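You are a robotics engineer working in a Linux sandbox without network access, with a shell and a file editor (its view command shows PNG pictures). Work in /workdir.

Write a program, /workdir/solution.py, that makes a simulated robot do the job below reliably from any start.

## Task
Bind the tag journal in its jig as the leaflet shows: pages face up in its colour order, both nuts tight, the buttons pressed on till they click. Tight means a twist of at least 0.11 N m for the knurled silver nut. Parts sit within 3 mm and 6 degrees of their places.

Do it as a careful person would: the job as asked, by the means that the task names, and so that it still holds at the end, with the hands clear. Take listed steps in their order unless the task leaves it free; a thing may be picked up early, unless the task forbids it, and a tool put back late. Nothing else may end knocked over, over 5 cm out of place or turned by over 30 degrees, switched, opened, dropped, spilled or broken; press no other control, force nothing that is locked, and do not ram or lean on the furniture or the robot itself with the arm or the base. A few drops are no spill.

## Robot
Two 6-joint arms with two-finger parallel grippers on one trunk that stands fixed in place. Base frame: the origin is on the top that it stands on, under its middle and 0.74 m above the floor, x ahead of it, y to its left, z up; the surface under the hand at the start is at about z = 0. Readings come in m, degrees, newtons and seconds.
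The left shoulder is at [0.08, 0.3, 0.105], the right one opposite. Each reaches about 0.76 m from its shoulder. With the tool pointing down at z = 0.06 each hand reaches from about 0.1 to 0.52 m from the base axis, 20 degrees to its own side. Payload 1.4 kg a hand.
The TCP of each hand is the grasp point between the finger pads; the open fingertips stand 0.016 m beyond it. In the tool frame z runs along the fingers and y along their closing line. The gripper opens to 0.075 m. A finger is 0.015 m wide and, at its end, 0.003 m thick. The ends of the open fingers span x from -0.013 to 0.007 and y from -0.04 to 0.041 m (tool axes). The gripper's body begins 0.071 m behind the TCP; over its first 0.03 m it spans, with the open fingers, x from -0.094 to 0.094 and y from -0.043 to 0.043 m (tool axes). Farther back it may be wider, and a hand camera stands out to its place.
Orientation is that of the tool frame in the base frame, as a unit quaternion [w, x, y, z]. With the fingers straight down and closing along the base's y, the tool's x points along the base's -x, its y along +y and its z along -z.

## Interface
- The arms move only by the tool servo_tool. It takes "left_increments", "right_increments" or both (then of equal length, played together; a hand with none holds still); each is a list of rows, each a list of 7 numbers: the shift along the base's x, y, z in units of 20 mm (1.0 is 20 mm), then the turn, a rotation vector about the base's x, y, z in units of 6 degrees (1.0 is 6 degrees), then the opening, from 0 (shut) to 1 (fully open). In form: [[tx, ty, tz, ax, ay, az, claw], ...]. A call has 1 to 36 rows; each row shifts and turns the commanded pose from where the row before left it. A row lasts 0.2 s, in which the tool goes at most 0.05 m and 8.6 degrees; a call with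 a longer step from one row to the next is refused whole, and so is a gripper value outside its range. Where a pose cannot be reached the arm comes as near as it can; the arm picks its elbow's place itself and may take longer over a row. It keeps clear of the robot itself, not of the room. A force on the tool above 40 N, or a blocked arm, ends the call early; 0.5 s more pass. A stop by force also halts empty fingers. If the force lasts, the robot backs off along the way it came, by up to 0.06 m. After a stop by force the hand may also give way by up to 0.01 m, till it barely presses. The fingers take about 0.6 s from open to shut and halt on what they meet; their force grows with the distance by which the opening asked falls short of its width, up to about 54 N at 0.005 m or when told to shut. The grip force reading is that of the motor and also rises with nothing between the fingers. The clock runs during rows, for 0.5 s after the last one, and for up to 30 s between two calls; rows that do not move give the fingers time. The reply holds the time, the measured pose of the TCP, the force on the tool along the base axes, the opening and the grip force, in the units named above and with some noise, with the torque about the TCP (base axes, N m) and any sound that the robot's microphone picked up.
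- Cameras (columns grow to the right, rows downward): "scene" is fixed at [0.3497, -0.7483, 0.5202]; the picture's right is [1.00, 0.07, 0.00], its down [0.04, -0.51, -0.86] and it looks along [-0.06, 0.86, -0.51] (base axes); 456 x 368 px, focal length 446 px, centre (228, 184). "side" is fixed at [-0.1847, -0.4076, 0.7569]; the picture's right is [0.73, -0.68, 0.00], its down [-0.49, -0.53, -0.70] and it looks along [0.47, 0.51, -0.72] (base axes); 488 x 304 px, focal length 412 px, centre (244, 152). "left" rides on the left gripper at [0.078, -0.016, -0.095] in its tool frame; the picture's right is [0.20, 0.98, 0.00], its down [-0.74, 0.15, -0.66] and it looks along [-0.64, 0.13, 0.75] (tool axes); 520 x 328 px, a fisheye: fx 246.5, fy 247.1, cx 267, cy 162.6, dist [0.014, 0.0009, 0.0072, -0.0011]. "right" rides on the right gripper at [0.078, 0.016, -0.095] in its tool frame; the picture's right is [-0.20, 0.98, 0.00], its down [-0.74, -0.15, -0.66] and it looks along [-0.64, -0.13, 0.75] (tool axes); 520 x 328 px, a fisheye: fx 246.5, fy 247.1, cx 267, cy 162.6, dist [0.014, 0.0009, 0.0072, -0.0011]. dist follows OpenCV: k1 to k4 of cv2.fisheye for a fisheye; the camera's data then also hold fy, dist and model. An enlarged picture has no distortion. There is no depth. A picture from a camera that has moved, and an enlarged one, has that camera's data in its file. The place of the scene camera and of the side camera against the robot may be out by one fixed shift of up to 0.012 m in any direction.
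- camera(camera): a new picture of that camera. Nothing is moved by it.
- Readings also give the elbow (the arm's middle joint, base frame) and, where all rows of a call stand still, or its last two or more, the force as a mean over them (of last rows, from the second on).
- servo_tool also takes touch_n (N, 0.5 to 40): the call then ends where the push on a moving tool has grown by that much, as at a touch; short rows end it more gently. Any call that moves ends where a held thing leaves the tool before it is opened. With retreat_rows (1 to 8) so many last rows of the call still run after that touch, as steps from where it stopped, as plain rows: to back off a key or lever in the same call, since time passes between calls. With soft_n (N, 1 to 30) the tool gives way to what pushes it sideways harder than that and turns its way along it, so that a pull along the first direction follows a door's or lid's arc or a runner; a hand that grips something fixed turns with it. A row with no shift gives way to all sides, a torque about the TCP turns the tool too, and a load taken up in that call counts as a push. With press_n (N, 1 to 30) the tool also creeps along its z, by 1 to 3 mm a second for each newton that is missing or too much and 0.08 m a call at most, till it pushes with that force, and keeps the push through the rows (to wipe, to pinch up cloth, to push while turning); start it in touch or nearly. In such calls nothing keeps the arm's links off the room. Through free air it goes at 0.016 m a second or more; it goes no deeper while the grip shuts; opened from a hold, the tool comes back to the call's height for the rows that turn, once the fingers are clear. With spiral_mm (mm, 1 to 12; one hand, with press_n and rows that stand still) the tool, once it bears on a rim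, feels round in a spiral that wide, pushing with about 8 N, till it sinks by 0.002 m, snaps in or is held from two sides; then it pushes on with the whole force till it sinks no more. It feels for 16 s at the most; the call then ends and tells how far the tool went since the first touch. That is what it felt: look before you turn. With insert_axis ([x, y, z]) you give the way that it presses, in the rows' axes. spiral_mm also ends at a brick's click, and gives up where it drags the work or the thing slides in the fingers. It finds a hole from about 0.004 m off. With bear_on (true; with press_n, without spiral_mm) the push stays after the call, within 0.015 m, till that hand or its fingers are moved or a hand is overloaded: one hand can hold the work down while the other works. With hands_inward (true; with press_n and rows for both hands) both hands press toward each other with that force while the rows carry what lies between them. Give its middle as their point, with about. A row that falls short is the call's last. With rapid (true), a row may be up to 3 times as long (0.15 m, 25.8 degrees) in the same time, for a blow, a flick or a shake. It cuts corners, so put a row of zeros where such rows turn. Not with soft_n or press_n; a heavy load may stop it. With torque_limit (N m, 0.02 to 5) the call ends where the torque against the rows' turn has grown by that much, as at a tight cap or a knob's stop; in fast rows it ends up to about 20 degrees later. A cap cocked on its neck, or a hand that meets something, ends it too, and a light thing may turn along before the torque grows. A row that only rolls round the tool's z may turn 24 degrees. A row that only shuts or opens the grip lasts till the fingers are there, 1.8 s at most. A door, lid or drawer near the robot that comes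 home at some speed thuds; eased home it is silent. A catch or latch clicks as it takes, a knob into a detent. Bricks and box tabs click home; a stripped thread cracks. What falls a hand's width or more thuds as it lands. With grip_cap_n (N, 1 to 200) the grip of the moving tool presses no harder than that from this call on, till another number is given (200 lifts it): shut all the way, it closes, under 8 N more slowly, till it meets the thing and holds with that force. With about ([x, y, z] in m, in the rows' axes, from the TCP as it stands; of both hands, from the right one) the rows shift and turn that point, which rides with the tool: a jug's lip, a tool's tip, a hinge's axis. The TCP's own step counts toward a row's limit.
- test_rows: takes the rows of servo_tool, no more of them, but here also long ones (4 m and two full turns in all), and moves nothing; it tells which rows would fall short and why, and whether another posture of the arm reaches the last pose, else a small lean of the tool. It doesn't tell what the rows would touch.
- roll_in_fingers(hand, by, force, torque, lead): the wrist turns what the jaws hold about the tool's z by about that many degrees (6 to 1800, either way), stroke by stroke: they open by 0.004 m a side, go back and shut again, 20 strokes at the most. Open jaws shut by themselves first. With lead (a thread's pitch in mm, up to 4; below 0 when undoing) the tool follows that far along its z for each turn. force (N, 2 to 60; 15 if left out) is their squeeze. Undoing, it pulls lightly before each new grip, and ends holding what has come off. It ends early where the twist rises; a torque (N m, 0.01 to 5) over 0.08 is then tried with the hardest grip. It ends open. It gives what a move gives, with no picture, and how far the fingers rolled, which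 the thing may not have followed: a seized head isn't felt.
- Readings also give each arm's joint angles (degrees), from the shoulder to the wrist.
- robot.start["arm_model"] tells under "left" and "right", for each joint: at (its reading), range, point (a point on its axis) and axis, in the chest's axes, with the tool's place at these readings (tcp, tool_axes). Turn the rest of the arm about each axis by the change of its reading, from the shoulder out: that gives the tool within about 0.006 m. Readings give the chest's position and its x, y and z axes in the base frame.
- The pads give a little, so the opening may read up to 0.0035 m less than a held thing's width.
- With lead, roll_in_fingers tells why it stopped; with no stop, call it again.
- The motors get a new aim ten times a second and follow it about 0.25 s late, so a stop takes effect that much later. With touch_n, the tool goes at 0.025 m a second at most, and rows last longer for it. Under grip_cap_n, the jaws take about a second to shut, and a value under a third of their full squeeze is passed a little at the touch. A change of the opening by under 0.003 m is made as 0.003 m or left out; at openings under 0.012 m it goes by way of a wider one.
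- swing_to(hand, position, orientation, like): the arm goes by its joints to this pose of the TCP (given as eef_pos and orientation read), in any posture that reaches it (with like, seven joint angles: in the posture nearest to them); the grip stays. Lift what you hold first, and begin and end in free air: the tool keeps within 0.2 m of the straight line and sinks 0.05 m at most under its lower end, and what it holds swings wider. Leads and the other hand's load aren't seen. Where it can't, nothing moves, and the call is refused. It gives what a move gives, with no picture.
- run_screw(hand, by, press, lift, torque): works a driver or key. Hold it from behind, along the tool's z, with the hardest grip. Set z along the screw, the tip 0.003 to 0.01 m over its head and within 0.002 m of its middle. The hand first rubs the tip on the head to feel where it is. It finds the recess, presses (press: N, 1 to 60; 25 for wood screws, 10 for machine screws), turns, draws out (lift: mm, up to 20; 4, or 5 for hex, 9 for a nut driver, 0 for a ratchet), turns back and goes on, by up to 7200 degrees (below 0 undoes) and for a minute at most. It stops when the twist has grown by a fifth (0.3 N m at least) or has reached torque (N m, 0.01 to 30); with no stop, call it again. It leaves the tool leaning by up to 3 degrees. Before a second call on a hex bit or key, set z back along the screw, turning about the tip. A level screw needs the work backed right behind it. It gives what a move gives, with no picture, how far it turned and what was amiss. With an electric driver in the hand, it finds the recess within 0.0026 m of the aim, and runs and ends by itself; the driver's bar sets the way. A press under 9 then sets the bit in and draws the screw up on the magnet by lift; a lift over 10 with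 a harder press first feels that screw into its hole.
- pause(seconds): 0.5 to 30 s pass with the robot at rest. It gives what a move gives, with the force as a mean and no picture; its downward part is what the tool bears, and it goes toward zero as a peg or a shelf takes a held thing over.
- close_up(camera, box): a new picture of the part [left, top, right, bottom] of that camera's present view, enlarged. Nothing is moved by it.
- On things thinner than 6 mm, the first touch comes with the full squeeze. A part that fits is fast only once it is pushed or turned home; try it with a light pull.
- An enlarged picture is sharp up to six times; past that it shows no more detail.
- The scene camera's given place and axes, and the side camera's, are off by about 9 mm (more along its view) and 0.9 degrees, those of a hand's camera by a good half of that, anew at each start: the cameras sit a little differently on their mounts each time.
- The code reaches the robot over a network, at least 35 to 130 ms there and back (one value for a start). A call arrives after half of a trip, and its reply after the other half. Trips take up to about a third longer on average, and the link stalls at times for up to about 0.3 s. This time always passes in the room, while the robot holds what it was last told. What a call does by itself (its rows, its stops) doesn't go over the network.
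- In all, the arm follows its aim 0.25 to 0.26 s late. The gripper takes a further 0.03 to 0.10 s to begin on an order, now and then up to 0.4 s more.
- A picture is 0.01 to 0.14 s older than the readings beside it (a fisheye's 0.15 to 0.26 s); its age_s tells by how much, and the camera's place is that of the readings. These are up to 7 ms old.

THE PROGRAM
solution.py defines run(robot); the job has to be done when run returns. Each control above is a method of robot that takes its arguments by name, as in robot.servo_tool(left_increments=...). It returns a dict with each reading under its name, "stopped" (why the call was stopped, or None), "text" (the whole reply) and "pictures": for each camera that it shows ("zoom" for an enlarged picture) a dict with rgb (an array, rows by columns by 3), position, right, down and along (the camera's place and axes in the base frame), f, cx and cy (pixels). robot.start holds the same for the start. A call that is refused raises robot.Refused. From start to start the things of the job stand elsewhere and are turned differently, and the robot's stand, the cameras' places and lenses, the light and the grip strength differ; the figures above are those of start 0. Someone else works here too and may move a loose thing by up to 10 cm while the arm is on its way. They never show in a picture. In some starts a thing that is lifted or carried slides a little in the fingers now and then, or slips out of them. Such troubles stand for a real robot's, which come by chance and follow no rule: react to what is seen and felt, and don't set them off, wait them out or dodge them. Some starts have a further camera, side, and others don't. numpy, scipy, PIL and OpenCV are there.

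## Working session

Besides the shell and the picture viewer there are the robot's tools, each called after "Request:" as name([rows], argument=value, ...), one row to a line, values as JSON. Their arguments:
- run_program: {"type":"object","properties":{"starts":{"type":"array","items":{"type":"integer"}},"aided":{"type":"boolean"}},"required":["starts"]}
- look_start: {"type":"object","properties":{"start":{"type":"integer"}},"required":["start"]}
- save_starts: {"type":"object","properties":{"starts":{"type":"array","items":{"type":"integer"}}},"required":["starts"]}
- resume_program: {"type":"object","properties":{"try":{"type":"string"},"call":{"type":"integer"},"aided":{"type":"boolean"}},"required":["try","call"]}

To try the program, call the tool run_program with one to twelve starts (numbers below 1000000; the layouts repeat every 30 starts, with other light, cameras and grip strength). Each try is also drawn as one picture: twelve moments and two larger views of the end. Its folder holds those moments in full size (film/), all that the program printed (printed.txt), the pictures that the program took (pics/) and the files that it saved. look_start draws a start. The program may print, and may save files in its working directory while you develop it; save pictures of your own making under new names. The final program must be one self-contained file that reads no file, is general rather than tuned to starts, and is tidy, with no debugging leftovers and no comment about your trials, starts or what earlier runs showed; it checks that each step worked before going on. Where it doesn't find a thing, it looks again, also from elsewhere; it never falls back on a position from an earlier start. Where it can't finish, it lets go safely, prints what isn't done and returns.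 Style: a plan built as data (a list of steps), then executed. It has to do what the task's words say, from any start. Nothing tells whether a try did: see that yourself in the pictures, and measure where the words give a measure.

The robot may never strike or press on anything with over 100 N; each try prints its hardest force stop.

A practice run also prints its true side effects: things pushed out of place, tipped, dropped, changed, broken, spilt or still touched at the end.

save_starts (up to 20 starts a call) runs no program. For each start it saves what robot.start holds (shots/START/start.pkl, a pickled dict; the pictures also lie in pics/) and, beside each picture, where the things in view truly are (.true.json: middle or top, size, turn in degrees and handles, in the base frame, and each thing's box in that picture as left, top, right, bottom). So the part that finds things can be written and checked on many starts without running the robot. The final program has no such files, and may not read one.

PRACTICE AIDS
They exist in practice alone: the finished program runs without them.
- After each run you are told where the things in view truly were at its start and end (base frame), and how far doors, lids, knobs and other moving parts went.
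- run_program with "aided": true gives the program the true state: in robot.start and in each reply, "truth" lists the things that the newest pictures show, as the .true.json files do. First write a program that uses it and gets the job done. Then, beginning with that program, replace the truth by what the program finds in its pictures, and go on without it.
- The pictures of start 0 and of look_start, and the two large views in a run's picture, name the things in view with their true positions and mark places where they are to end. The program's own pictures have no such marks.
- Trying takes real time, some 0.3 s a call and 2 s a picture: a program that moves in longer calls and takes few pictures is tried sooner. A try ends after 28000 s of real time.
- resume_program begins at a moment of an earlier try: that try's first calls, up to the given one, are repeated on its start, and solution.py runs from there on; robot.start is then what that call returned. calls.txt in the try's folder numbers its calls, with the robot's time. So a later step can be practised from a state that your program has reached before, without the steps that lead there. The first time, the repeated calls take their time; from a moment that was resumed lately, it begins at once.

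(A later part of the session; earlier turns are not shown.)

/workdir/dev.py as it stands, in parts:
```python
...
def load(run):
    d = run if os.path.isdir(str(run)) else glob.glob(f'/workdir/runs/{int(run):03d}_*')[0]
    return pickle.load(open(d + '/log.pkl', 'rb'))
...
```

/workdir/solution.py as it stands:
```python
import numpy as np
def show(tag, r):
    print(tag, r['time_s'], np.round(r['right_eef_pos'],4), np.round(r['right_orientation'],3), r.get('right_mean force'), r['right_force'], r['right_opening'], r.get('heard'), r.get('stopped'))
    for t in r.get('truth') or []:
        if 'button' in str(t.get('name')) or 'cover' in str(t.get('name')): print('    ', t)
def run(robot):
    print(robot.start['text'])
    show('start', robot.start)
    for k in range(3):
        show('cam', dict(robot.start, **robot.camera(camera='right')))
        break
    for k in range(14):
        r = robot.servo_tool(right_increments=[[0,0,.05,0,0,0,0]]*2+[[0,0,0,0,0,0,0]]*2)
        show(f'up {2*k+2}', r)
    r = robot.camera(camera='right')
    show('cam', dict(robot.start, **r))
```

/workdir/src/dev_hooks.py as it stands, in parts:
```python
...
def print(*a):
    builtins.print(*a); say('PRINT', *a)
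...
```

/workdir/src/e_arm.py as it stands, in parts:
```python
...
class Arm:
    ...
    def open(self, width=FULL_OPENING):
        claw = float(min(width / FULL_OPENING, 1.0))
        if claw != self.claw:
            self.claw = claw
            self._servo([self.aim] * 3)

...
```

```bash
cd /workdir; cp old/clean_039.py solution.py; cut -c1-330 runs/040_start235/printed.txt
```

```text
time_s: 1629.5
left_eef_pos: [0.274, 0.458, 0.1243]
left_orientation: [0.008, 0.499, 0.866, -0.008]
left_force: [0.1, 0.3, -0.1]
left_mean force: [0.15, 0.41, -0.34]
left_moment: [-0.03, -0.08, -0.01]
left_opening: 0.0277
left_finger_force: 0.1
left_joint angles: [-27.7, -1.4, 0.0, 105.9, 75.7, 88.8, -87.6]
left_elbow: [0.072, 0.3061, 0.3688]
right_eef_pos: [0.3443, 0.0496, 0.0739]
right_orientation: [0.286, -0.536, 0.772, 0.185]
right_force: [-1.3, -2.7, 15.2]
right_mean force: [-1.87, -3.63, 15.66]
right_moment: [-0.14, 0.25, 0.06]
right_opening: 0.0283
right_finger_force: 57.4
right_joint angles: [47.9, 16.1, 0.0, 103.9, 21.8, 77.6, -17.3]
right_elbow: [0.1219, -0.2311, 0.359]
right joints allow a turn about the tool's z of: [140.0, -100.0]
chest position: [-0.0, 0.0001, 0.105]
chest axes: [[1.0, 0.0, 0.0002], [0.0, 1.0, 0.0], [-0.0002, 0.0, 1.0]]
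heard: snap
start 1629.5 [0.3443 0.0496 0.0739] [ 0.286 -0.536  0.772  0.185] [-1.87, -3.63, 15.66] [-1.3, -2.7, 15.2] 0.0283 snap None
     {'name': 'red front cover', 'centre': [0.348, 0.08, 0.05], 'size': [0.125, 0.056, 0.01], 'yaw': -90.0, 'tilt': 1, 'foot_top_z': [0.044, 0.056]}
cam 1629.5 [0.3443 0.0496 0.0739] [ 0.286 -0.536  0.772  0.185] [-1.87, -3.63, 15.66] [-1.3, -2.7, 15.2] 0.0283 snap None
     {'name': 'red front cover', 'centre': [0.348, 0.08, 0.05], 'size': [0.125, 0.056, 0.01], 'yaw': -90.0, 'tilt': 1, 'foot_top_z': [0.044, 0.056]}
up 2 1630.9 [0.345  0.0492 0.0741] [ 0.285 -0.535  0.773  0.184] [-5.24, -6.44, 12.16] [-4.8, -6.0, 12.3] 0.0283 None None
     {'name': 'red front cover', 'centre': [0.348, 0.08, 0.05], 'size': [0.125, 0.056, 0.01], 'yaw': -90.0, 'tilt': 1, 'foot_top_z': [0.044, 0.056]}
up 4 1632.2 [0.3446 0.0499 0.0747] [ 0.285 -0.536  0.773  0.185] [-0.91, -2.07, 9.95] [-1.0, -2.4, 9.5] 0.0283 None None
     {'name': 'red front cover', 'centre': [0.348, 0.08, 0.05], 'size': [0.125, 0.056, 0.01], 'yaw': -90.0, 'tilt': 1, 'foot_top_z': [0.044, 0.056]}
up 6 1633.6 [0.3451 0.0496 0.0752] [ 0.285 -0.536  0.773  0.185] [-3.74, -4.36, 3.41] [-4.4, -4.9, 3.2] 0.0283 None None
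     {'name': 'red front cover', 'centre': [0.348, 0.08, 0.05], 'size': [0.125, 0.056, 0.01], 'yaw': -90.0, 'tilt': 1, 'foot_top_z': [0.044, 0.056]}
up 8 1635.0 [0.3453 0.0496 0.0753] [ 0.282 -0.536  0.774  0.184] [-3.57, -4.18, 2.59] [-2.7, -4.1, 3.1] 0.0283 None None
     {'name': 'red front cover', 'centre': [0.348, 0.08, 0.05], 'size': [0.125, 0.056, 0.01], 'yaw': -90.0, 'tilt': 1, 'foot_top_z': [0.044, 0.056]}
up 10 1636.3 [0.3455 0.0486 0.0762] [ 0.282 -0.535  0.775  0.182] [-2.68, -2.85, 1.7] [-2.3, -2.6, 3.2] 0.0283 pop None
     {'name': 'red front cover', 'centre': [0.348, 0.08, 0.05], 'size': [0.125, 0.056, 0.01], 'yaw': -90.0, 'tilt': 1, 'foot_top_z': [0.044, 0.057]}
up 12 1637.7 [0.3454 0.0487 0.0769] [ 0.28  -0.536  0.775  0.182] [-2.55, -2.55, 0.03] [-3.3, -2.3, -0.2] 0.0283 None None
     {'name': 'red front cover', 'centre': [0.348, 0.08, 0.05], 'size': [0.125, 0.056, 0.01], 'yaw': -90.0, 'tilt': 2, 'foot_top_z': [0.044, 0.057]}
up 14 1639.0 [0.3453 0.0487 0.0777] [ 0.28  -0.536  0.775  0.182] [1.56, 1.68, -1.1] [0.9, 0.7, -1.5] 0.0283 None None
     {'name': 'red front cover', 'centre': [0.348, 0.08, 0.05], 'size': [0.125, 0.056, 0.01], 'yaw': -90.0, 'tilt': 2, 'foot_top_z': [0.044, 0.057]}
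up 16 1640.4 [0.3452 0.0488 0.0796] [ 0.279 -0.536  0.776  0.181] [-0.62, -0.37, -2.77] [-0.3, 0.2, -2.4] 0.0283 None None
     {'name': 'red front cover', 'centre': [0.348, 0.08, 0.05], 'size': [0.125, 0.056, 0.01], 'yaw': -90.0, 'tilt': 2, 'foot_top_z': [0.044, 0.057]}
up 18 1641.8 [0.3451 0.0488 0.0805] [ 0.279 -0.536  0.776  0.181] [4.14, 4.91, -0.86] [3.9, 5.6, -0.1] 0.0283 None None
     {'name': 'red front cover', 'centre': [0.348, 0.08, 0.05], 'size': [0.125, 0.056, 0.01], 'yaw': -90.0, 'tilt': 2, 'foot_top_z': [0.044, 0.057]}
up 20 1643.1 [0.3456 0.0483 0.0814] [ 0.279 -0.536  0.776  0.181] [1.78, 3.45, -3.62] [2.0, 3.3, -4.1] 0.0283 None None
     {'name': 'red front cover', 'centre': [0.348, 0.08, 0.051], 'size': [0.125, 0.056, 0.01], 'yaw': -90.0, 'tilt': 1, 'foot_top_z': [0.044, 0.057]}
up 22 1644.5 [0.3422 0.0451 0.0823] [ 0.27  -0.537  0.779  0.177] [0.26, -0.53, -2.07] [0.0, 0.1, -1.4] 0.0283 None None
     {'name': 'red front cover', 'centre': [0.348, 0.08, 0.05], 'size': [0.125, 0.056, 0.01], 'yaw': -90.0, 'tilt': 2, 'foot_top_z': [0.044, 0.057]}
up 24 1645.8 [0.3407 0.0436 0.0833] [ 0.266 -0.538  0.781  0.175] [-1.2, -1.81, -2.12] [-0.9, -2.6, -1.7] 0.0283 None None
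     {'name': 'red front cover', 'centre': [0.348, 0.08, 0.05], 'size': [0.125, 0.056, 0.01], 'yaw': -90.0, 'tilt': 2, 'foot_top_z': [0.044, 0.057]}
up 26 1647.2 [0.3409 0.0428 0.0838] [ 0.264 -0.538  0.782  0.174] [0.1, -0.15, -2.4] [0.2, -0.2, -2.8] 0.0283 None None
     {'name': 'red front cover', 'centre': [0.348, 0.08, 0.05], 'size': [0.125, 0.056, 0.01], 'yaw': -90.0, 'tilt': 2, 'foot_top_z': [0.044, 0.057]}
up 28 1648.6 [0.3407 0.043  0.0867] [ 0.264 -0.538  0.782  0.174] [-0.1, -0.07, -2.8] [0.4, 0.7, -3.1] 0.0283 None None
     {'name': 'red front cover', 'centre': [0.348, 0.08, 0.05], 'size': [0.125, 0.056, 0.01], 'yaw': -90.0, 'tilt': 2, 'foot_top_z': [0.044, 0.057]}
cam 1629.5 [0.3443 0.0496 0.0739] [ 0.286 -0.536  0.772  0.185] [-1.87, -3.63, 15.66] [-1.3, -2.7, 15.2] 0.0283 snap None
     {'name': 'red front cover', 'centre': [0.348, 0.08, 0.05], 'size': [0.125, 0.056, 0.01], 'yaw': -90.0, 'tilt': 2, 'foot_top_z': [0.044, 0.057]}
```

View /workdir/runs/040_start235/film.png

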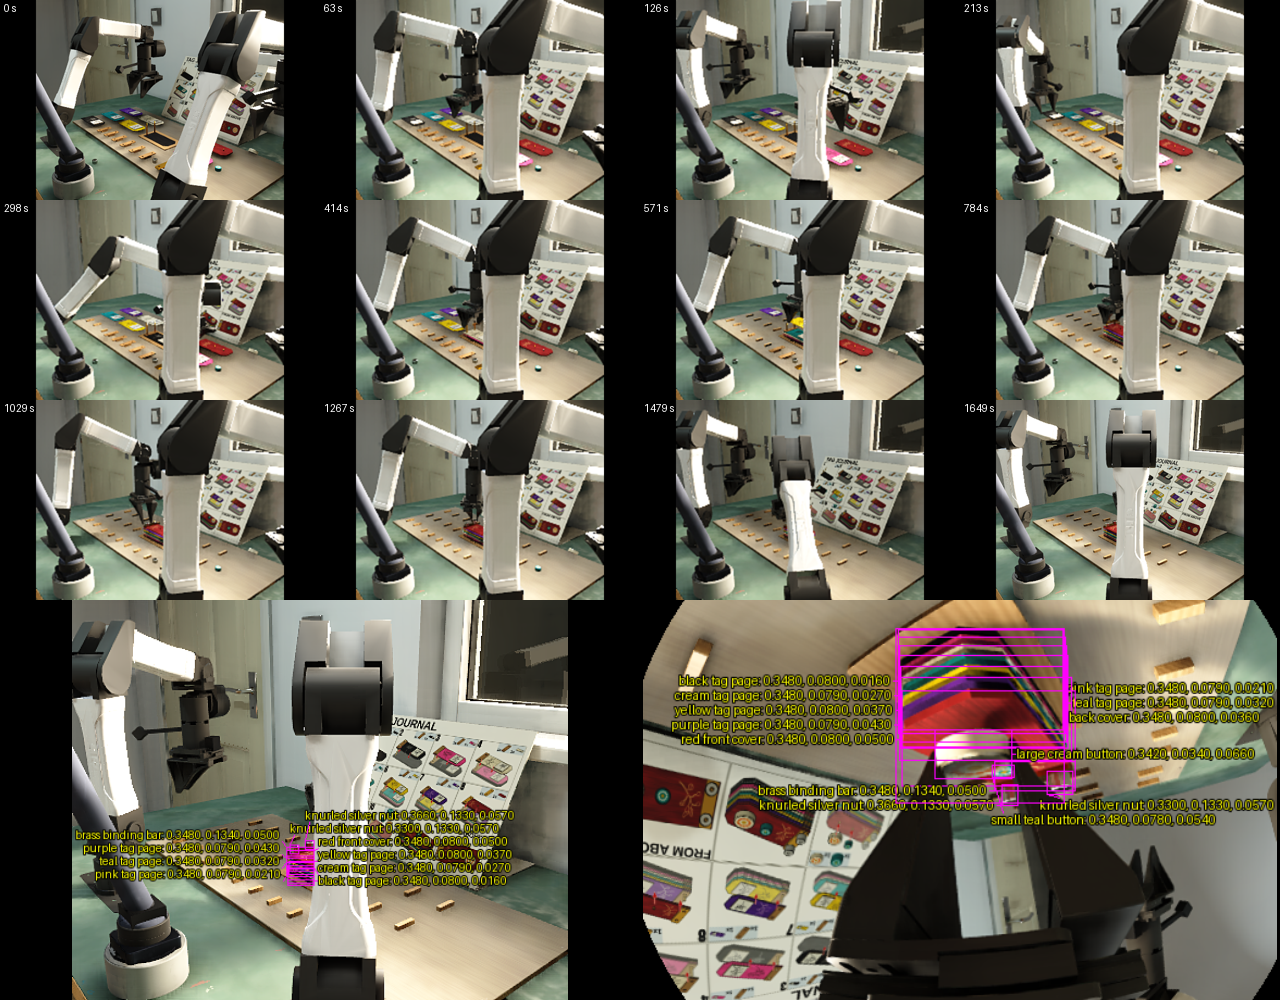

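```bash
cd /workdir
cat src/dev_rec.py; cat src/dev_hooks.py; cat build.sh; ls runs/*/log.pkl | wc -l
```

```text
import pickle, time
class Recorder:
    def __init__(self, robot, jpeg=False):
        self._r = robot; self.start = robot.start; self.Refused = robot.Refused
        self.jpeg = jpeg
        self.log = [('start', {}, self._pack(robot.start))]
    def _pack(self, r):
        out = {k: v for k, v in r.items() if k != 'pictures'}
        out['pictures'] = {}
        for k, p in r.get('pictures', {}).items():
            q = {a: b for a, b in p.items() if a != 'rgb'}
            im = np.ascontiguousarray(np.asarray(p['rgb'])[..., ::-1])
            q['png'] = (cv2.imencode('.jpg', im, [cv2.IMWRITE_JPEG_QUALITY, 96, cv2.IMWRITE_JPEG_SAMPLING_FACTOR, cv2.IMWRITE_JPEG_SAMPLING_FACTOR_444]) if self.jpeg else cv2.imencode('.png', im))[1].tobytes()
            out['pictures'][k] = q
        return out
    def __getattr__(self, name):
        f = getattr(self._r, name)
        def call(**kw):
            try:
                t0 = time.time(); r = f(**kw); r['wall'] = time.time() - t0
            except self.Refused as e:
                self.log.append((name, kw, {'refused': str(e), 'pictures': {}}))
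                raise
            self.log.append((name, kw, self._pack(r)))
            return r
        return call
    def note(self, **kw):
        self.log[-1][2].setdefault('notes', []).append(kw)
    def dump(self):
        pickle.dump(self.log, open('log.pkl', 'wb'))

# dev only: tracing by wrapping
import traceback, builtins
np.set_printoptions(suppress=True, linewidth=200, precision=1, floatmode='fixed')
DEV = dict(rec=None, fits=[], lines=[], last=None, sur=[])
def say(*a):
    DEV['lines'].append(f"[{len(DEV['rec'].log)-1}] " + ' '.join(map(str, a)))
def print(*a):
    builtins.print(*a); say('PRINT', *a)
def mmdeg(s): return np.asarray(s) / np.repeat([MM, DEG], 3)
def wrap(cls, name, after=None, before=None):
    if not hasattr(cls, name): return
    f = getattr(cls, name)
    def g(self, *a, **k):
        pre = before(self, *a, **k) if before else None
        try: r = f(self, *a, **k)
        except Trouble as e:
            say('TROUBLE in', name, e); raise
        if after: after(self, r, pre, *a, **k)
        return r
    setattr(cls, name, g)
def _fit(v, s, pre, shape, start, cov):
    DEV['fits'].append(s)
    if s is not None and (v.picture.dist is None or s.quality > .7):
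        sm, _ = v._visible(shape, s.pose)
        DEV['rec'].note(px=v.project(apply(s.pose, sm[:, :3])).astype(np.float16), sure=sm[:, 7] > 0, q=s.quality)
wrap(View, 'fit', _fit)
def _sur(b, r, pre, slopes, res, noise):
    if len(res) == 6: DEV['sur'].append(round(r))
wrap(Belief, 'surprise', _sur)
TRUE = {'spacer': 'spacer', 'nut': 'nut', 'red cover': 'red front', 'brass bar': 'brass'}
def true_of(thing, reply=None):
    r = reply or DEV['rec'].log[-1][2]; key = TRUE.get(thing.name, thing.name.replace(' page', ' tag'))
    c = [t for t in r.get('truth', []) if key in t['name']]
    if not c: return ''
    t = min(c, key=lambda t: np.linalg.norm(t['centre'] - thing.middle))
    return f"T{np.round((t['centre'] - thing.middle) / MM).astype(int).tolist()} y{t['yaw']:.0f} t{t['tilt']:.0f}".replace(', ', ',')
def _pre(b, arm, picture, thing, *a, **k):
    DEV['fits'], DEV['sur'] = [], []; return thing.pose
def _obs(b, r, pre, arm, picture, thing, *a, **k):
    F = [s for s in DEV['fits'] if s]
    if r is not None or picture.dist is None:
        s = max(F, key=lambda s: s.quality) if F else None
        say('   obs' if picture.dist is None else '     wide', arm.side[0], thing.name, r, *(('q' + '/'.join(f'{s.quality*100:.0f}' for s in F), f'sh{s.share:.2f} chi' + '/'.join(map(str, DEV['sur'])), mmdeg(between(pre, s.pose)), 'at', thing.local[:3, 3] / MM, 'L' * int(thing.levelled), true_of(thing)) if s else ()))
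wrap(Bench, 'observe', _obs, _pre)
def _id(b, r, pre, arm, attempts):
    DEV['rec'].log[-1][2]['camera'] = arm.geometry.camera; DEV['rec'].log[-1][2]['guess'] = attempts[0][0][0][1]
    say('  identify', b.bench.things[-1].name if r else None, attempts[0][0][0][1][:3, 3] / MM, sorted([round(float(n['q']), 2) for n in DEV['rec'].log[-1][2].get('notes', [])])[::-1][:3], true_of(b.bench.things[-1]) if r else '')
wrap(Scout, '_identify', _id)
def _servo(a, r, pre, path, **k):
    extra = [l[:90] for l in a.reply['text'].split('\n') if not l.startswith(('left_', 'right_', 'chest', 'time_s', 'left joints allow', 'right joints allow', 'truth'))]
    say('   servo', a.side[0], len(path), *k.values(), 'tool', a.tool[:3, 3] / MM, 'lag', between(a.aim, a.geometry.read)[:3] / MM, 'F', np.round(a.reply.get(a.side + '_mean force', a.reading('force'))).astype(int), 'Mz', a.reading('moment')[2], 'op', round(a.reading('opening') / MM, 1), a.reading('finger_force'), *extra)
wrap(Arm, '_servo', _servo)
wrap(Planner, 'way', lambda p, r, pre, thing, *a: say(' WAY', thing.name, thing.middle / MM, thing.pose[:3, 2] * 57, r.arm.side, 'cost', round(r.cost), 'z', r.start[:3, 2] * 57, 'x', r.start[:2, 0], 'op', round(r.opening / MM), '' if r.rest is None else ('REST', r.rest[:3, 3] / MM)))
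wrap(Arm, 'clears_body', lambda a, r, pre, goal: DEV['rec'].log[-1][0] == 'test_rows' and say(' TEST', r, round(a._room(goal) / MM), DEV['rec'].log[-1][2]['text'][:130]))
wrap(Binder, '_sinks', lambda b, r, pre, arm, goal: say(' SINKS', arm.held.name, r, 'from', pre, 'to', between(goal, arm.tool)[:3] / MM), lambda b, arm, goal: between(goal, arm.tool)[:3] / MM)
wrap(Binder, '_confirm', lambda b, r, pre, arm, thing, pins, seat: say(' SEATED', thing.name, mmdeg(between(pins.pose @ seat, thing.pose))))
wrap(Binder, 'achieves', lambda b, r, pre, step: r and step in PLAN and snapshot(b, (1 + [id(s) for s in PLAN].index(id(step)), step.title)), lambda b, step: say('STEP', step.title))
wrap(Bench, '_unsink', lambda b, r, pre, thing: np.linalg.norm(thing.middle - pre) > 1e-5 and say('   UNSINK', thing.name, pre / MM, thing.middle / MM, true_of(thing)), lambda b, thing: thing.middle)
_find = Scout.find
def _find2(self, name):
    try: return _find(self, name)
    except Trouble as e:
        DEV['failed'] = DEV.get('failed', 0) + 1
        if DEV['failed'] > 1: raise RuntimeError(f'DEV ABORT {e}')
        raise
Scout.find = _find2
def dev_run(robot, body):
    rec = DEV['rec'] = Recorder(robot, jpeg=True); t0 = time.process_time()
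    try: body(rec)
    except Exception: print(traceback.format_exc()[-700:])
    finally:
        say('cpu', round(time.process_time() - t0)); rec.dump(); open('trace.txt', 'w').write('\n'.join(DEV['lines']) + '\n')
import sys, types, io, base64, zlib
def _module():
    sys.modules.setdefault(__name__, types.ModuleType(__name__)).__dict__.update(globals())
class _Pk(pickle.Pickler):
    def persistent_id(self, o): return 'robot' if isinstance(o, Recorder) else None
class _Un(pickle.Unpickler):
    def persistent_load(self, p): return DEV['rec']
    def find_class(self, m, n): return globals()[n] if isinstance(globals().get(n), type) and globals()[n].__module__ == __name__ else super().find_class(m, n)
def snapshot(b, tag=''):
    _module(); f = io.BytesIO()
    for arm in b.bench.arms: arm.reply = {k: v for k, v in arm.reply.items() if k != 'pictures'}; arm.lens.rgb = None
    _Pk(f).dump(b); n = len(DEV['rec'].log) - 1 + DEV.get('base', 0)
    DEV.setdefault('states', {})[n] = (tag, zlib.compress(f.getvalue())); pickle.dump(DEV['states'], open('states.pkl', 'wb'))
    say('STATE', n, tag)
def restore():
    DEV['base'] = STATE_CALL
    b = _Un(io.BytesIO(zlib.decompress(base64.b64decode(STATE)))).load()
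    for t in b.bench.things:
        t.shape = FRAME if t.name == 'jig' else t.kind.shape; t.__dict__.setdefault('votes', Counter({t.name: 1.5}))
    b.posts.shape, b.stud.shape = POSTS, STUD
    return b
_run = run
def _resume(robot):
    b = restore(); undone = list(itertools.dropwhile(b.achieves, PLAN[STATE_STEP:STATE_END]))
    b.achieves(LAST_STEP); print('undone', [s.title for s in undone])
def run(robot): dev_run(robot, _resume if 'STATE' in globals() else _run)
#!/bin/bash
# usage: build.sh tail.py
cat src/[a-h]_*.py src/dev_rec.py src/dev_hooks.py "$@" > solution.py
python -c "import ast;ast.parse(open('solution.py').read())"
137
```

```bash
cd /workdir; cat src/g_reach.py
```

```text
# ---------------------------------------------------------------- choosing arm and grasp

# start: the tool's pose on the thing where it lies; rest: where it goes for a while if not to its seat
Route = namedtuple("Route", "cost arm start opening rest", defaults=[None] * 4)
NO_ROUTE = Route(np.inf)
DETOUR_COST, MISHAP_COST = 45, 20
GRASP_DEPTHS = {PAGE: 3, SPACER: 2.5, COVER: 1.5, BAR: 0}      # mm below the plate; the top ones leave less room
HEADINGS = np.arange(0, 360, 15) * DEG
LEANS = np.array(sorted(range(-48, 49, 8), key=abs)) * DEG


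def symmetries(kind):
    """The moves that leave a part looking as it did."""
    count = kind.shape.symmetry or 24
    turns = [flat_pose(0, 0, 0, 2 * np.pi * k / count) for k in range(count)]
    return turns + [T @ swung(kind.shape.middle, EY * np.pi) for T in turns if kind is NUT]


def grasps(thing, T, fitting):
    """(cost, the tool's pose in the thing's frame) for the ways to hold a thing at T squarely.

    For fitting, a plate is best held at its holes; elsewhere it tips in the fingers as it meets the posts.
    """
    found = []
    for lean in np.arange(-50, 51, 5) * DEG if thing.round else np.arange(-20, 36, 5) * DEG:
        if thing.round:
            pad = thing.shape.middle + EZ * min(abs(lean) / (30 * DEG), 1) * 2 * MM
            found.append((0, pose(pad, hand_down(np.arctan2(T[2, 1], T[2, 0]), lean)) @ pose(-PAD)))
            continue
        on_stand = abs(T[2, 3] - STAND_TOP) < 2 * MM
        below = (GRASP_DEPTHS[thing.kind] + 3 * abs(lean) if on_stand else 1 + abs(lean)) * MM
        for heading, offset in itertools.product((0, np.pi), (0,) if thing.small else (0, 12, 25, 50)):
            rotation = hand_down(heading, lean)
            x, z = -offset * MM - rotation[0] @ PAD, -below - (FINGERTIPS @ rotation[2]).min()
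            found.append((offset * (8 if fitting else 0.5) + 5 * (heading == 0), pose((x, 0, z), rotation)))
    return found


def rough_grasps(thing):
    """The tool's poses for the ways to take a thing anyhow; a tag is taken by its long edges, if askew."""
    if thing.small:
        x, y, _ = thing.pose[:3, 2 if thing.round else 1]
        return [pose(thing.middle, hand_down(heading, lean)) @ pose(-PAD)
                for lean, heading in itertools.product(LEANS, HEADINGS + np.arctan2(y, x))]
    return [thing.pose @ pose(rotation=turn(EX * roll))
            @ pose((-offset * MM, 0, -abs(np.sin(roll)) * thing.kind.width / 2), hand_down(heading, lean)) @ pose(-PAD)
            for roll, lean, heading, offset in itertools.product(LEANS[:9], LEANS, (0, np.pi), (25, 50, 0))]


def slant(T):
    """The angle, in degrees, between the tool and straight down."""
    return np.arccos(np.clip(-T[2, 2], -1, 1)) / DEG


def tilt(kind, axis):
    """The angle, in degrees, by which a part with that axis is from lying right."""
    return np.arccos(np.clip(abs(axis[2]) if kind in REVERSIBLE else axis[2], -1, 1)) / DEG


def tilt_cost(kind, axis):
    """Of letting a small part go like that: it falls flat, or comes to stand on its rim, or lies face down."""
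    return np.interp(tilt(kind, axis), (0, 35, 50, 75, 90, 105, 125), (0, 70, 220, 190, 160, 190, 400))


def skew(thing, closing):
    """The angle, in degrees, by which fingers that close along that line are from lying flat on a part."""
    shares = np.abs(closing @ thing.pose[:3, :3])
    return np.arccos(min(1, max(shares.max(), np.hypot(*shares[:2]) * thing.round))) / DEG


def roughly(thing, tool):
    """Whether a thing that is taken with the tool at that pose, to be put down again, may sit anyhow."""
    return thing.small or skew(thing, tool[:3, 1]) > 5


@lru_cache
def hand_points(*openings):
    """Points on the hand with each of the openings (mm), and the room that is wanted round each point."""
    shapes = [fingers_shape(opening * MM) for opening in openings]
    points = np.vstack([shape.samples[::2, :3] for shape in shapes] + [shape.corners for shape in shapes]
                       + [np.array(block((50, 100), (-45, 0, 45), [-71])) * MM])
    return points, 3 * MM + 0.25 * (16 * MM - points[:, 2])


def clearance(points, solids):
    return np.min([shape.distance(apply(inverse(T), points)) for shape, T in solids], axis=0)


class Planner:
    """Weighs the ways to pick a thing up and set it down, by reach, lean and room for the hand."""

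    def __init__(self, bench):
        self.bench, self.mishaps = bench, []

    def _obstacles(self, subject):
        jig = self.bench.jig
        return ([(LEAFLET, jig.pose), (POSTS, jig.pose)] + self.bench.stands
                + [(thing.shape, thing.pose) for thing in self.bench.things if thing is not subject])

    def _solids(self, subject):
        return self._obstacles(subject) + [(TABLE, np.eye(4)), (BOARD, self.bench.jig.pose)]

    def _cost(self, arm, T, thing, width, spare, lift):
        """Of having the hand round the thing at T, and that much higher. Infinite where it cannot be."""
        steepest, least_slack = (50, 2.5) if thing.holder else (42, 6)
        if slant(T) > steepest or (slack := min(arm.slack(T), arm.slack(raised(T, lift))) / DEG) < least_slack:
            return np.inf
        points, room = hand_points(round(width / MM), round((width + spare) / MM))
        crowding = (1 - clearance(apply(raised(T, 4 * MM), points), self._solids(thing)) / room).clip(0).max()
        strain = 0.5 * max(0, 25 - slack) + max(0, 10 - slack)
        return slant(T) + strain + 80 * crowding ** 2 if crowding < 1.1 else np.inf

    # -------- setting down

    def placing(self, arm, thing, grasp, seat, lift):
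        """The cost and the thing's pose for the easiest way to bring it to the seat with that grasp."""
        best = np.inf, None
        for symmetry in symmetries(thing.kind):
            cost = self._cost(arm, seat @ symmetry @ grasp, thing, thing.kind.width, 10 * MM, lift)
            if cost < best[0]:
                best = cost, seat @ symmetry
        return best

    def letting_go(self, arm, rest):
        """The pose at which the arm best lets its load go on a rest, or None. Held roughly, it drops flat."""
        thing, best = arm.held, (np.inf, None)
        grasp, middle = inverse(thing.local), thing.shape.middle
        if not roughly(thing, arm.tool):
            return self.placing(arm, thing, grasp, rest, 30 * MM)[1]
        for lean, heading in itertools.product(LEANS, HEADINGS):
            T = pose(apply(rest, middle), hand_down(heading, lean) @ thing.local[:3, :3]) @ pose(-middle)
            T = raised(T, rest[2, 3] - arm.lowest(T @ grasp))
            cost = tilt_cost(thing.kind, T[:3, 2]) + 20 * abs(T[:3, 1] @ rest[:3, 0]) * (not thing.round)
            if cost + abs(lean) / DEG < best[0] and (thing.small or T[:3, 0] @ rest[:3, 0] > np.cos(15 * DEG)):
                cost += self._cost(arm, T @ grasp, thing, arm.span, 10 * MM, 30 * MM)
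                best = min(best, (cost, T), key=lambda entry: entry[0])
        return best[1]

    def way_down(self, arm):
        """How far the hand can go straight down till its load or its fingers meet something."""
        thing = arm.held
        points = np.vstack([thing.corners, apply(thing.pose, thing.kind.face), apply(arm.tool, FINGERTIPS)])
        return next(depth for depth in itertools.count(0, MM)
                    if clearance(points - depth * EZ, self._solids(thing)).min() < MM)

    def _free_places(self, thing):
        """Poses in which the thing lies clear of all else, wholly on the board or off it; the best first."""
        jig, solids, found = self.bench.jig, self._obstacles(thing), []
        spots, yaws = ([0], [0]) if thing.small else ([-15, -54, -92], [0, 20, -20])
        for x, y, yaw in itertools.product(np.arange(0.13, 0.44, 0.02), np.arange(-0.24, 0.25, 0.03), yaws):
            T = pose((x, y, 0), turn(EZ * yaw * DEG) @ jig.pose[:3, :3])
            middles = apply(T, np.outer(spots, EX) * MM)
            around = np.array([(*point, 0) for middle in middles for point in ring(*middle[:2], 30 * MM, 12)])
            on_board = clearance(around, [(BOARD, jig.pose)]) < 0
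            if on_board.all() == on_board.any() and self.bench.arms[0].body.distance(middles).min() > 80 * MM:
                level = BOARD_TOP if on_board.all() else TABLE_TOP
                room = min(clearance(middles + EZ * (level + 2 * MM), solids).min() - thing.kind.width / 2, 32 * MM)
                found += [(np.hypot(x - 0.25, y) - 10 * room, raised(T, level))] * bool(room > 10 * MM)
        return [T for _, T in sorted(found, key=lambda entry: entry[0])]

    def rests(self, thing):
        """Poses at which the thing can be set down for a while, the best for both arms first."""
        if thing.small:
            return self._free_places(thing)[:6]
        others = [other for other in self.bench.things if other is not thing]
        vacant = [T for shape, T in self.bench.stands if shape.symmetry == 1
                  and all(other.gap(apply(T, thing.kind.face)).min() > 15 * MM for other in others)]
        return sorted(vacant, key=lambda T: np.linalg.norm(T[:2, 3])) + self._free_places(thing)[:30]

    # -------- picking up

    def _bettered(self, best, known, arm, thing, starts, width):
        """The best route so far, or a better one that begins with the tool at one of the starts."""
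        for (narrow, spare), start in itertools.product(((0, 18 * MM), (8, 8 * MM)), starts):
            if known + narrow + slant(start) < best.cost - 0.5:
                cost = known + narrow + self._cost(arm, start, thing, width, spare, 30 * MM)
                cost += sum(price for mishap, price in self.mishaps if within(start, mishap, 15 * MM, 14 * DEG))
                best = min(best, Route(cost, arm, start, width + spare), key=lambda route: route.cost)
        return best

    def _route(self, thing, T, seat, lift, fitting=True):
        """The easiest way for one arm to bring the thing from the pose T to the seat."""
        best = NO_ROUTE
        for extra, grasp in sorted(grasps(thing, T, fitting), key=lambda entry: entry[0] + 2 * slant(entry[1])):
            starts = [T @ symmetry @ grasp for symmetry in symmetries(thing.kind)]
            for arm in self.bench.arms:
                if extra + min(map(slant, starts)) + 1.5 * slant(grasp) < best.cost:
                    known = extra + 1.5 * self.placing(arm, thing, grasp, seat, lift)[0]
                    best = self._bettered(best, known, arm, thing, starts, thing.kind.width)
        return best

    def _rough_route(self, thing):
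        """The easiest way to take a thing anyhow, so that it can be laid down as flat as may be."""
        best = NO_ROUTE
        for start in rough_grasps(thing):
            width, axis = np.ptp(thing.corners @ start[:3, 1]), thing.pose[:3, 2] @ start[:3, :3]
            known = 1.5 * skew(thing, start[:3, 1])
            known += min(abs(last) / DEG + tilt_cost(thing.kind, hand_down(0, last) @ axis) for last in LEANS)
            for arm in self.bench.arms if 8 * MM < width < 60 * MM else []:
                best = self._bettered(best, known, arm, thing, [start], width)
        return best

    def _easiest(self, thing, seat, lift):
        direct = self._route(thing, thing.pose, seat, lift)
        rests = self.rests(thing) if direct.cost > DETOUR_COST else []
        rested = tilt(thing.kind, thing.pose[:3, 2]) < 20 and any(within(T, thing.pose, 20 * MM, np.inf) for T in rests)
        if not rests or rested and direct.cost < 3 * DETOUR_COST:
            return direct
        rough = (thing.small or tilt(thing.kind, thing.pose[:3, 2]) > 10) and self._rough_route(thing)
        for rest in rests:
            first = rough or self._route(thing, thing.pose, rest, 30 * MM, fitting=False)
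            if DETOUR_COST + first.cost < direct.cost:
                if DETOUR_COST + first.cost + self._route(thing, rest, seat, lift).cost < direct.cost:
                    return first._replace(rest=rest)
        return direct

    def way(self, thing, seat, lift):
        """The route that the thing takes next, with the other arm out of its way."""
        for _ in range(30):
            route = self._easiest(thing, seat, lift)
            if not route.arm:
                break
            self.bench.make_way_for(route.arm)
            if route.arm.clears_body(route.start):
                return route
            self.mishaps.append((route.start, np.inf))
        self.bench.doubt(lambda other: thing.gap(other.corners).min() < 15 * MM)
        raise Trouble(f"no arm can bring the {thing.name} from where it lies")
```

```bash
cd /workdir; for f in runs/0{29,30,31,32,34,35,36,38}_*/trace.txt; do n=$(grep -c 'heard' $f); echo "$(echo $f | cut -d/ -f2): $(grep -o '^\[[0-9]*\].*heard: [a-z, ]*' $f | sed -E 's/^(\[[0-9]*\]).*heard: /\1/' | tr '\n' ' ')"; done | cut -c1-200
```

```text
029_start100: [814]snap [844]snap 
029_start101: [749]snap [779]snap 
029_start102: [1336]snap [1366]snap 
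029_start103: [797]snap [828]snap 
029_start105: [929]snap 
029_start106: [840]snap [870]snap 
029_start107: [832]snap [874]snap 
029_start91: [869]snap [898]snap 
029_start95: [946]snap [978]snap 
029_start96: [820]snap [852]snap 
029_start97: [819]snap [855]snap 
029_start98: [810]snap [838]snap 
030_start102: [824]snap [855]snap 
030_start105: [796]snap [826]snap 
030_start134: [903]snap [967]snap 
030_start138: [971]snap [1003]snap 
030_start139: [842]snap [873]snap 
030_start140: 
030_start142: [838]snap [882]snap 
030_start144: 
030_start145: [815]snap [847]snap 
030_start147: [828]snap [860]snap 
030_start149: [849]snap [880]snap 
030_start150: [846]snap [877]snap 
031_start140: [815]snap [848]snap 
031_start144: [840]snap [873]snap 
031_start151: 
031_start152: [826]snap [857]snap 
031_start153: [833]snap [866]snap 
031_start154: [870]snap [899]snap 
031_start157: [857]snap [893]snap 
031_start159: [870]snap [902]snap 
031_start163: [781]snap [812]snap 
031_start166: [847]snap stops so far [875]snap stops so far 
031_start171: 
031_start178: [770]snap [800]snap 
032_start171: 
034_start151: [887]snap [1077]snap 
034_start171: [835]snap [867]snap 
034_start184: [815]snap [896]snap 
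034_start192: [886]snap [917]snap 
034_start193: [838]snap [866]snap 
034_start194: [813]snap [842]snap 
034_start195: [817]snap [860]snap 
034_start196: [900]snap [939]snap 
034_start197: 
034_start198: 
034_start199: [929]snap [960]snap 
034_start200: [833]snap [875]snap 
035_start197: [888]snap [921]snap 
035_start198: [830]snap [859]snap 
035_start201: [816]snap [846]snap 
035_start202: [841]snap [874]snap 
035_start203: [957]snap [990]snap 
035_start204: [880]snap [911]snap 
035_start205: [830]snap [864]snap 
035_start206: [829]snap [861]snap 
035_start207: 
035_start208: [801]snap [830]snap 
035_start209: [853]snap [886]snap 
035_start210: [830]snap [859]snap 
036_start207: 
038_start223: [810]snap [842]snap 
038_start224: [858]snap [893]snap 
038_start225: [805]snap [835]snap 
038_start226: [873]snap [905]snap 
038_start227: [917]snap [950]snap 
038_start228: [826]snap [871]snap 
038_start229: [859]snap [888]snap 
038_start230: [912]snap [943]snap 
038_start231: [924]snap [959]snap 
038_start232: [812]snap [842]snap 
038_start241: [837]snap [865]snap 
038_start244: [841]snap [873]snap 
```

```bash
cd /workdir; ./tr.py 038:231 860..930 -g 'WAY|servo|SINKS|PRINT|STEP' -w 190 | head -70
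```

```text
[861] servo r 25 tool [303.3 15.0 87.5] lag [-1.5 -2.0 1.4] F [2 2 1] Mz 0.03 op 16.4 52.9
[863] servo r 5 tool [294.1 26.9 82.0] lag [0.6 0.6 0.7] F [-2 -3 0] Mz 0.04 op 16.4 52.9
[865] servo r 7 tool [294.5 26.8 77.0] lag [1.0 0.4 -0.2] F [1 0 0] Mz -0.02 op 16.4 53.2
[867] servo r 5 tool [294.1 26.7 75.8] lag [0.5 0.3 0.8] F [-2 -3 0] Mz 0.05 op 16.4 52.9
[869] servo r 5 tool [294.9 25.8 73.4] lag [1.5 -0.6 0.4] F [-2 -3 1] Mz -0.02 op 16.4 52.9
[870] servo r 5 tool [293.5 26.5 69.5] lag [0.7 -0.3 -1.0] F [1 0 0] Mz 0.05 op 16.4 53.0
[871] servo r 5 tool [293.9 26.7 67.5] lag [1.0 -0.0 -0.4] F [2 2 1] Mz 0.04 op 16.4 53.1
[871] SINKS teal button True from [0.5 0.3 3.8] to [0.2 0.2 -4.4]
[872] servo r 5 tool [293.8 26.5 66.7] lag [1.0 -0.0 0.8] F [3 2 5] Mz 0.04 op 16.4 52.6
[873] servo r 5 tool [293.5 26.3 66.4] lag [0.8 -0.2 2.5] F [4 3 9] Mz 0.02 op 16.4 52.6
[874] servo r 5 tool [293.4 26.9 65.9] lag [0.6 0.3 4.1] F [-2 -4 8] Mz 0.01 op 16.4 53.0
[875] servo r 5 tool [293.4 26.9 65.4] lag [0.4 0.6 5.6] F [0 -2 13] Mz 0.03 op 16.4 53.2
[876] servo r 5 tool [293.2 26.6 64.9] lag [0.1 0.6 7.0] F [0 -4 15] Mz 0.0 op 16.4 53.2
[877] servo r 5 tool [293.3 26.4 64.5] lag [-0.1 0.5 8.6] F [-1 -4 18] Mz -0.01 op 16.4 52.9
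[878] servo r 5 tool [293.1 26.5 64.3] lag [-0.5 0.6 10.4] F [0 -6 20] Mz -0.02 op 16.4 53.2
[879] servo r 5 tool [292.6 26.2 63.2] lag [-1.4 0.5 11.4] F [2 -5 25] Mz 0.02 op 16.4 52.7
[880] servo r 5 tool [292.5 26.3 62.2] lag [-2.1 0.5 12.4] F [1 -7 25] Mz 0.05 op 16.4 52.2
[881] servo r 5 tool [291.6 25.2 59.9] lag [-3.7 -0.7 12.0] F [1 -5 26] Mz -0.01 op 16.4 53.5
[882] servo r 5 tool [292.1 25.9 59.1] lag [-4.5 -0.7 13.2] F [-1 -7 26] Mz -0.04 op 16.4 52.8
[883] servo r 5 tool [291.5 25.1 57.7] lag [-6.1 -1.8 13.8] F [0 -6 31] Mz -0.01 op 16.4 52.3
[884] servo r 5 tool [291.6 25.1 57.4] lag [-7.3 -2.6 15.5] F [-1 -7 31] Mz -0.04 op 16.4 52.6
[885] servo r 5 tool [291.7 25.1 56.8] lag [-8.4 -3.3 16.9] F [-2 -9 35] Mz 0.0 op 16.4 53.8
[886] servo r 11 tool [293.4 27.3 66.6] lag [-0.2 1.0 0.7] F [-4 -5 1] Mz 0.06 op 16.4 52.4
[886] PRINT press on the teal button: the teal button did not click
[887] servo l 7 tool [270.8 462.5 124.7] lag [-0.5 0.6 0.1] F [-2 -2 -1] Mz 0.02 op 28.8 0.0
[888] servo r 16 tool [229.9 -91.4 44.9] lag [0.1 0.4 -0.6] F [0 0 2] Mz -0.05 op 16.4 52.9
[890] servo r 5 tool [230.5 -91.8 29.8] lag [0.5 -0.1 -1.3] F [-1 0 2] Mz -0.01 op 16.4 52.6
[891] servo r 7 tool [229.7 -91.4 25.8] lag [-0.4 0.3 -0.4] F [1 0 1] Mz 0.03 op 16.4 53.0
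[892] servo r 3 tool [230.1 -91.9 25.5] lag [0.2 -0.3 -0.5] F [0 0 2] Mz -0.03 op 27.6 0.0
[893] servo r 7 tool [230.5 -91.6 47.6] lag [0.4 0.3 -2.9] F [0 0 -3] Mz -0.01 op 27.6 0.1
[895] servo r 10 tool [230.6 -91.8 97.1] lag [0.2 -0.5 -1.0] F [0 0 -2] Mz 0.0 op 27.6 0.1
[895] WAY teal button [229.9 -90.0 14.1] [0.0 -0.0 57.0] right cost 10 z [-0.0 0.0 -57.0] x [-0.7 0.7] op 36 
[896] servo r 8 tool [230.8 -91.3 83.8] lag [0.2 -0.6 1.2] F [0 0 2] Mz -0.02 op 27.6 0.0
[897] servo r 3 tool [230.5 -91.6 83.4] lag [-0.2 -0.6 0.2] F [0 1 1] Mz -0.02 op 36.4 0.0
[900] servo r 9 tool [231.3 -90.7 46.7] lag [0.6 0.1 1.2] F [0 0 2] Mz -0.03 op 36.4 0.0
[902] servo r 11 tool [230.1 -90.5 30.8] lag [-0.6 0.1 1.3] F [0 0 2] Mz 0.04 op 36.4 0.0
[904] servo r 5 tool [229.5 -89.4 27.3] lag [-1.0 1.2 -0.1] F [1 -1 2] Mz 0.02 op 36.4 0.1
[905] servo r 5 200 tool [229.0 -89.9 26.8] lag [-1.0 0.1 -0.6] F [1 0 1] Mz 0.01 op 16.6 52.3
[906] servo r 7 tool [229.8 -89.6 53.0] lag [0.8 0.4 -1.7] F [1 1 -2] Mz 0.04 op 16.6 53.4
[909] servo r 38 tool [283.8 34.9 89.0] lag [0.1 -1.7 0.9] F [-2 -3 -1] Mz -0.01 op 16.6 53.5
[911] servo r 5 tool [294.7 31.7 84.1] lag [-0.7 2.1 1.1] F [-1 -1 1] Mz -0.07 op 16.6 52.9
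[913] servo r 7 tool [293.9 31.0 79.4] lag [-1.8 1.3 0.4] F [-2 -3 0] Mz 0.01 op 16.6 52.9
[915] servo r 5 tool [296.6 29.7 77.6] lag [0.7 0.0 0.5] F [-1 -1 1] Mz -0.05 op 16.6 52.8
[917] servo r 5 tool [295.8 29.3 74.4] lag [-0.3 -0.1 -0.5] F [1 2 1] Mz -0.02 op 16.6 53.4
[918] servo r 5 tool [295.9 30.0 72.7] lag [-0.2 0.4 0.3] F [0 0 1] Mz -0.02 op 16.6 52.9
[919] servo r 5 tool [295.4 28.8 68.3] lag [-0.8 -0.4 -1.6] F [0 3 1] Mz 0.0 op 16.6 53.3
[919] SINKS teal button True from [0.3 0.3 3.3] to [-0.4 -0.8 -5.8]
[920] servo r 5 tool [295.4 29.1 67.9] lag [-0.9 -0.5 -0.0] F [-2 -3 1] Mz -0.02 op 16.6 52.4
[921] servo r 5 tool [296.0 29.0 67.2] lag [-0.5 -0.8 1.3] F [-3 -3 4] Mz -0.04 op 16.6 52.7
[922] servo r 5 tool [295.7 29.3 66.7] lag [-0.7 -0.8 2.8] F [-1 0 9] Mz 0.04 op 16.6 53.1
[923] servo r 5 tool [295.8 28.8 66.5] lag [-0.7 -1.3 4.6] F [0 3 13] Mz -0.09 op 16.6 53.4
[924] servo r 5 tool [295.4 28.9 65.3] lag [-1.1 -1.6 5.4] F [-3 1 12] Mz -0.01 op 16.6 52.9 heard: snap
[925] servo r 5 tool [295.6 29.2 66.7] lag [-0.2 -0.3 -1.4] F [-3 -2 0] Mz 0.0 op 16.6 53.5
[926] servo r 3 tool [295.5 29.6 67.0] lag [-0.4 0.1 -1.1] F [-3 -4 -1] Mz -0.02 op 27.6 0.0
[927] servo r 6 tool [296.3 30.6 90.6] lag [0.6 1.1 -1.4] F [-2 -4 -2] Mz 0.0 op 27.6 0.1
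[927] STEP press on the cream button
[927] WAY cream button [365.7 -377.1 11.5] [0.1 -20.7 53.1] right cost 25 z [-0.0 11.2 -55.9] x [-0.0 1.0] op 48 
[929] servo r 59 tool [363.9 -380.7 80.6] lag [-1.9 0.7 0.5] F [0 0 2] Mz 0.04 op 27.6 0.1
[930] servo r 3 tool [364.2 -381.1 80.4] lag [-0.6 -0.0 0.1] F [-2 1 1] Mz 0.04 op 47.6 0.0
```

```bash
cd /workdir; cat > off68.py <<'E'
# dev: statistics of the button presses in the logged runs
import glob,pickle,re,sys,numpy as np
from scipy.spatial.transform import Rotation
for d in sorted(glob.glob('runs/03[4-8]_start*')+glob.glob('runs/031_start*')):
    try: log=pickle.load(open(d+'/log.pkl','rb'))
    except Exception: continue
    out=[]
    for i,(n,kw,r) in enumerate(log):
        h=r.get('heard')
        if h and n=='servo_tool':
            s='left' if 'left_increments' in kw else 'right'
            R=Rotation.from_quat(np.roll(r[s+'_orientation'],-1)).as_matrix()
            F=lambda r:r.get(s+'_mean force',r[s+'_force'])
            out.append(f"{i} {h} {s[0]} lean {np.degrees(np.arccos(-R[2,2])):.0f} F {F(log[i-1][2])[2]:.0f}->{F(r)[2]:.0f}->{F(log[i+1][2])[2]:.0f}")
        elif h: out.append(f'{i} {h} in {n}')
    print(d[5:],' | '.join(out),flush=True)
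E
python off68.py
```

```text
031_start140 815 snap r lean 3 F 14->16->4 | 848 snap r lean 2 F 18->20->2
031_start144 840 snap r lean 5 F 11->12->-4 | 873 snap r lean 6 F 17->20->2
031_start152 826 snap r lean 3 F 13->16->-3 | 857 snap r lean 2 F 8->9->-2
031_start153 833 snap r lean 1 F 14->16->1 | 866 snap r lean 0 F 19->20->-2
031_start154 870 snap r lean 3 F 12->13->-3 | 899 snap r lean 3 F 2->6->4
031_start157 857 snap l lean 2 F 14->17->-2 | 893 snap r lean 4 F 9->11->-3
031_start159 870 snap r lean 11 F 15->15->-5 | 902 snap r lean 12 F 7->9->-5
031_start163 781 snap r lean 5 F 19->20->-2 | 812 snap r lean 5 F 11->11->-3
031_start166 847 snap r lean 1 F 15->18->-3 | 875 snap r lean 1 F 8->12->-1
031_start171 
031_start178 770 snap r lean 2 F 16->19->2 | 800 snap r lean 3 F 9->10->-1
034_start171 835 snap r lean 2 F 10->10->-2 | 867 snap r lean 11 F 14->13->1
034_start184 815 snap r lean 5 F 10->9->2 | 896 snap r lean 4 F 14->16->4
034_start192 886 snap r lean 3 F 18->21->3 | 917 snap r lean 3 F 10->12->-2
034_start193 838 snap r lean 5 F 14->15->-4 | 866 snap r lean 5 F 8->10->2
034_start194 813 snap r lean 6 F 11->11->-4 | 842 snap r lean 2 F 8->8->-3
034_start195 817 snap r lean 2 F 8->12->-4 | 860 snap r lean 1 F 8->11->-2
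034_start196 900 snap r lean 1 F 8->9->-1 | 939 snap r lean 1 F 7->9->-1
034_start197 
034_start198 
034_start199 929 snap r lean 2 F 9->10->-3 | 960 snap r lean 1 F 11->13->-2
034_start200 833 snap r lean 2 F 3->8->3 | 875 snap r lean 2 F 9->12->0
035_start197 888 snap r lean 5 F 9->11->1 | 921 snap r lean 5 F 17->20->4
035_start198 830 snap r lean 4 F 14->12->-5 | 859 snap r lean 3 F 4->8->-1
035_start201 816 snap r lean 1 F 15->13->-1 | 846 snap r lean 11 F 8->8->-3
035_start202 841 snap r lean 2 F 14->16->-2 | 874 snap r lean 2 F 12->18->-1
035_start203 957 snap r lean 2 F 12->11->3 | 990 snap r lean 2 F 19->22->2
035_start204 880 snap r lean 6 F 18->18->2 | 911 snap r lean 6 F 12->14->4
035_start205 830 snap r lean 3 F 8->9->2 | 864 snap r lean 40 F 16->17->-2
035_start206 829 snap r lean 1 F 10->8->-3 | 861 snap r lean 1 F 5->9->-1
035_start207 
035_start208 801 snap r lean 2 F 8->14->-1 | 830 snap r lean 2 F 5->7->2
035_start209 853 snap r lean 4 F 9->11->-3 | 886 snap r lean 4 F 16->19->2
035_start210 830 snap r lean 2 F 12->13->-1 | 859 snap r lean 2 F 11->13->-1
036_start207 
038_start223 810 snap r lean 5 F 5->8->-1 | 842 snap r lean 5 F 15->15->-2
038_start224 858 snap r lean 2 F 19->18->-1 | 893 snap r lean 2 F 19->22->-2
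038_start225 805 snap r lean 1 F 12->17->2 | 835 snap r lean 1 F 11->13->-3
038_start226 873 snap r lean 1 F 19->21->4 | 905 snap r lean 1 F 17->19->4
038_start227 917 snap r lean 5 F 16->18->1 | 950 snap r lean 5 F 19->21->3
038_start228 826 snap r lean 3 F 5->7->-5 | 871 snap r lean 3 F 17->15->1
038_start229 859 snap r lean 2 F 14->17->-4 | 888 snap r lean 1 F 4->10->-3
038_start230 912 snap r lean 2 F 9->13->-2 | 943 snap r lean 2 F 14->16->-1
038_start231 924 snap r lean 2 F 13->12->-0 | 959 snap r lean 11 F 20->21->1
038_start232 812 snap r lean 2 F 13->13->-3 | 842 snap r lean 2 F 5->9->-2
038_start241 837 snap r lean 3 F 10->12->-0 | 865 snap r lean 2 F 5->9->2
038_start244 841 snap r lean 2 F 6->10->0 | 873 snap r lean 4 F 18->19->2
```

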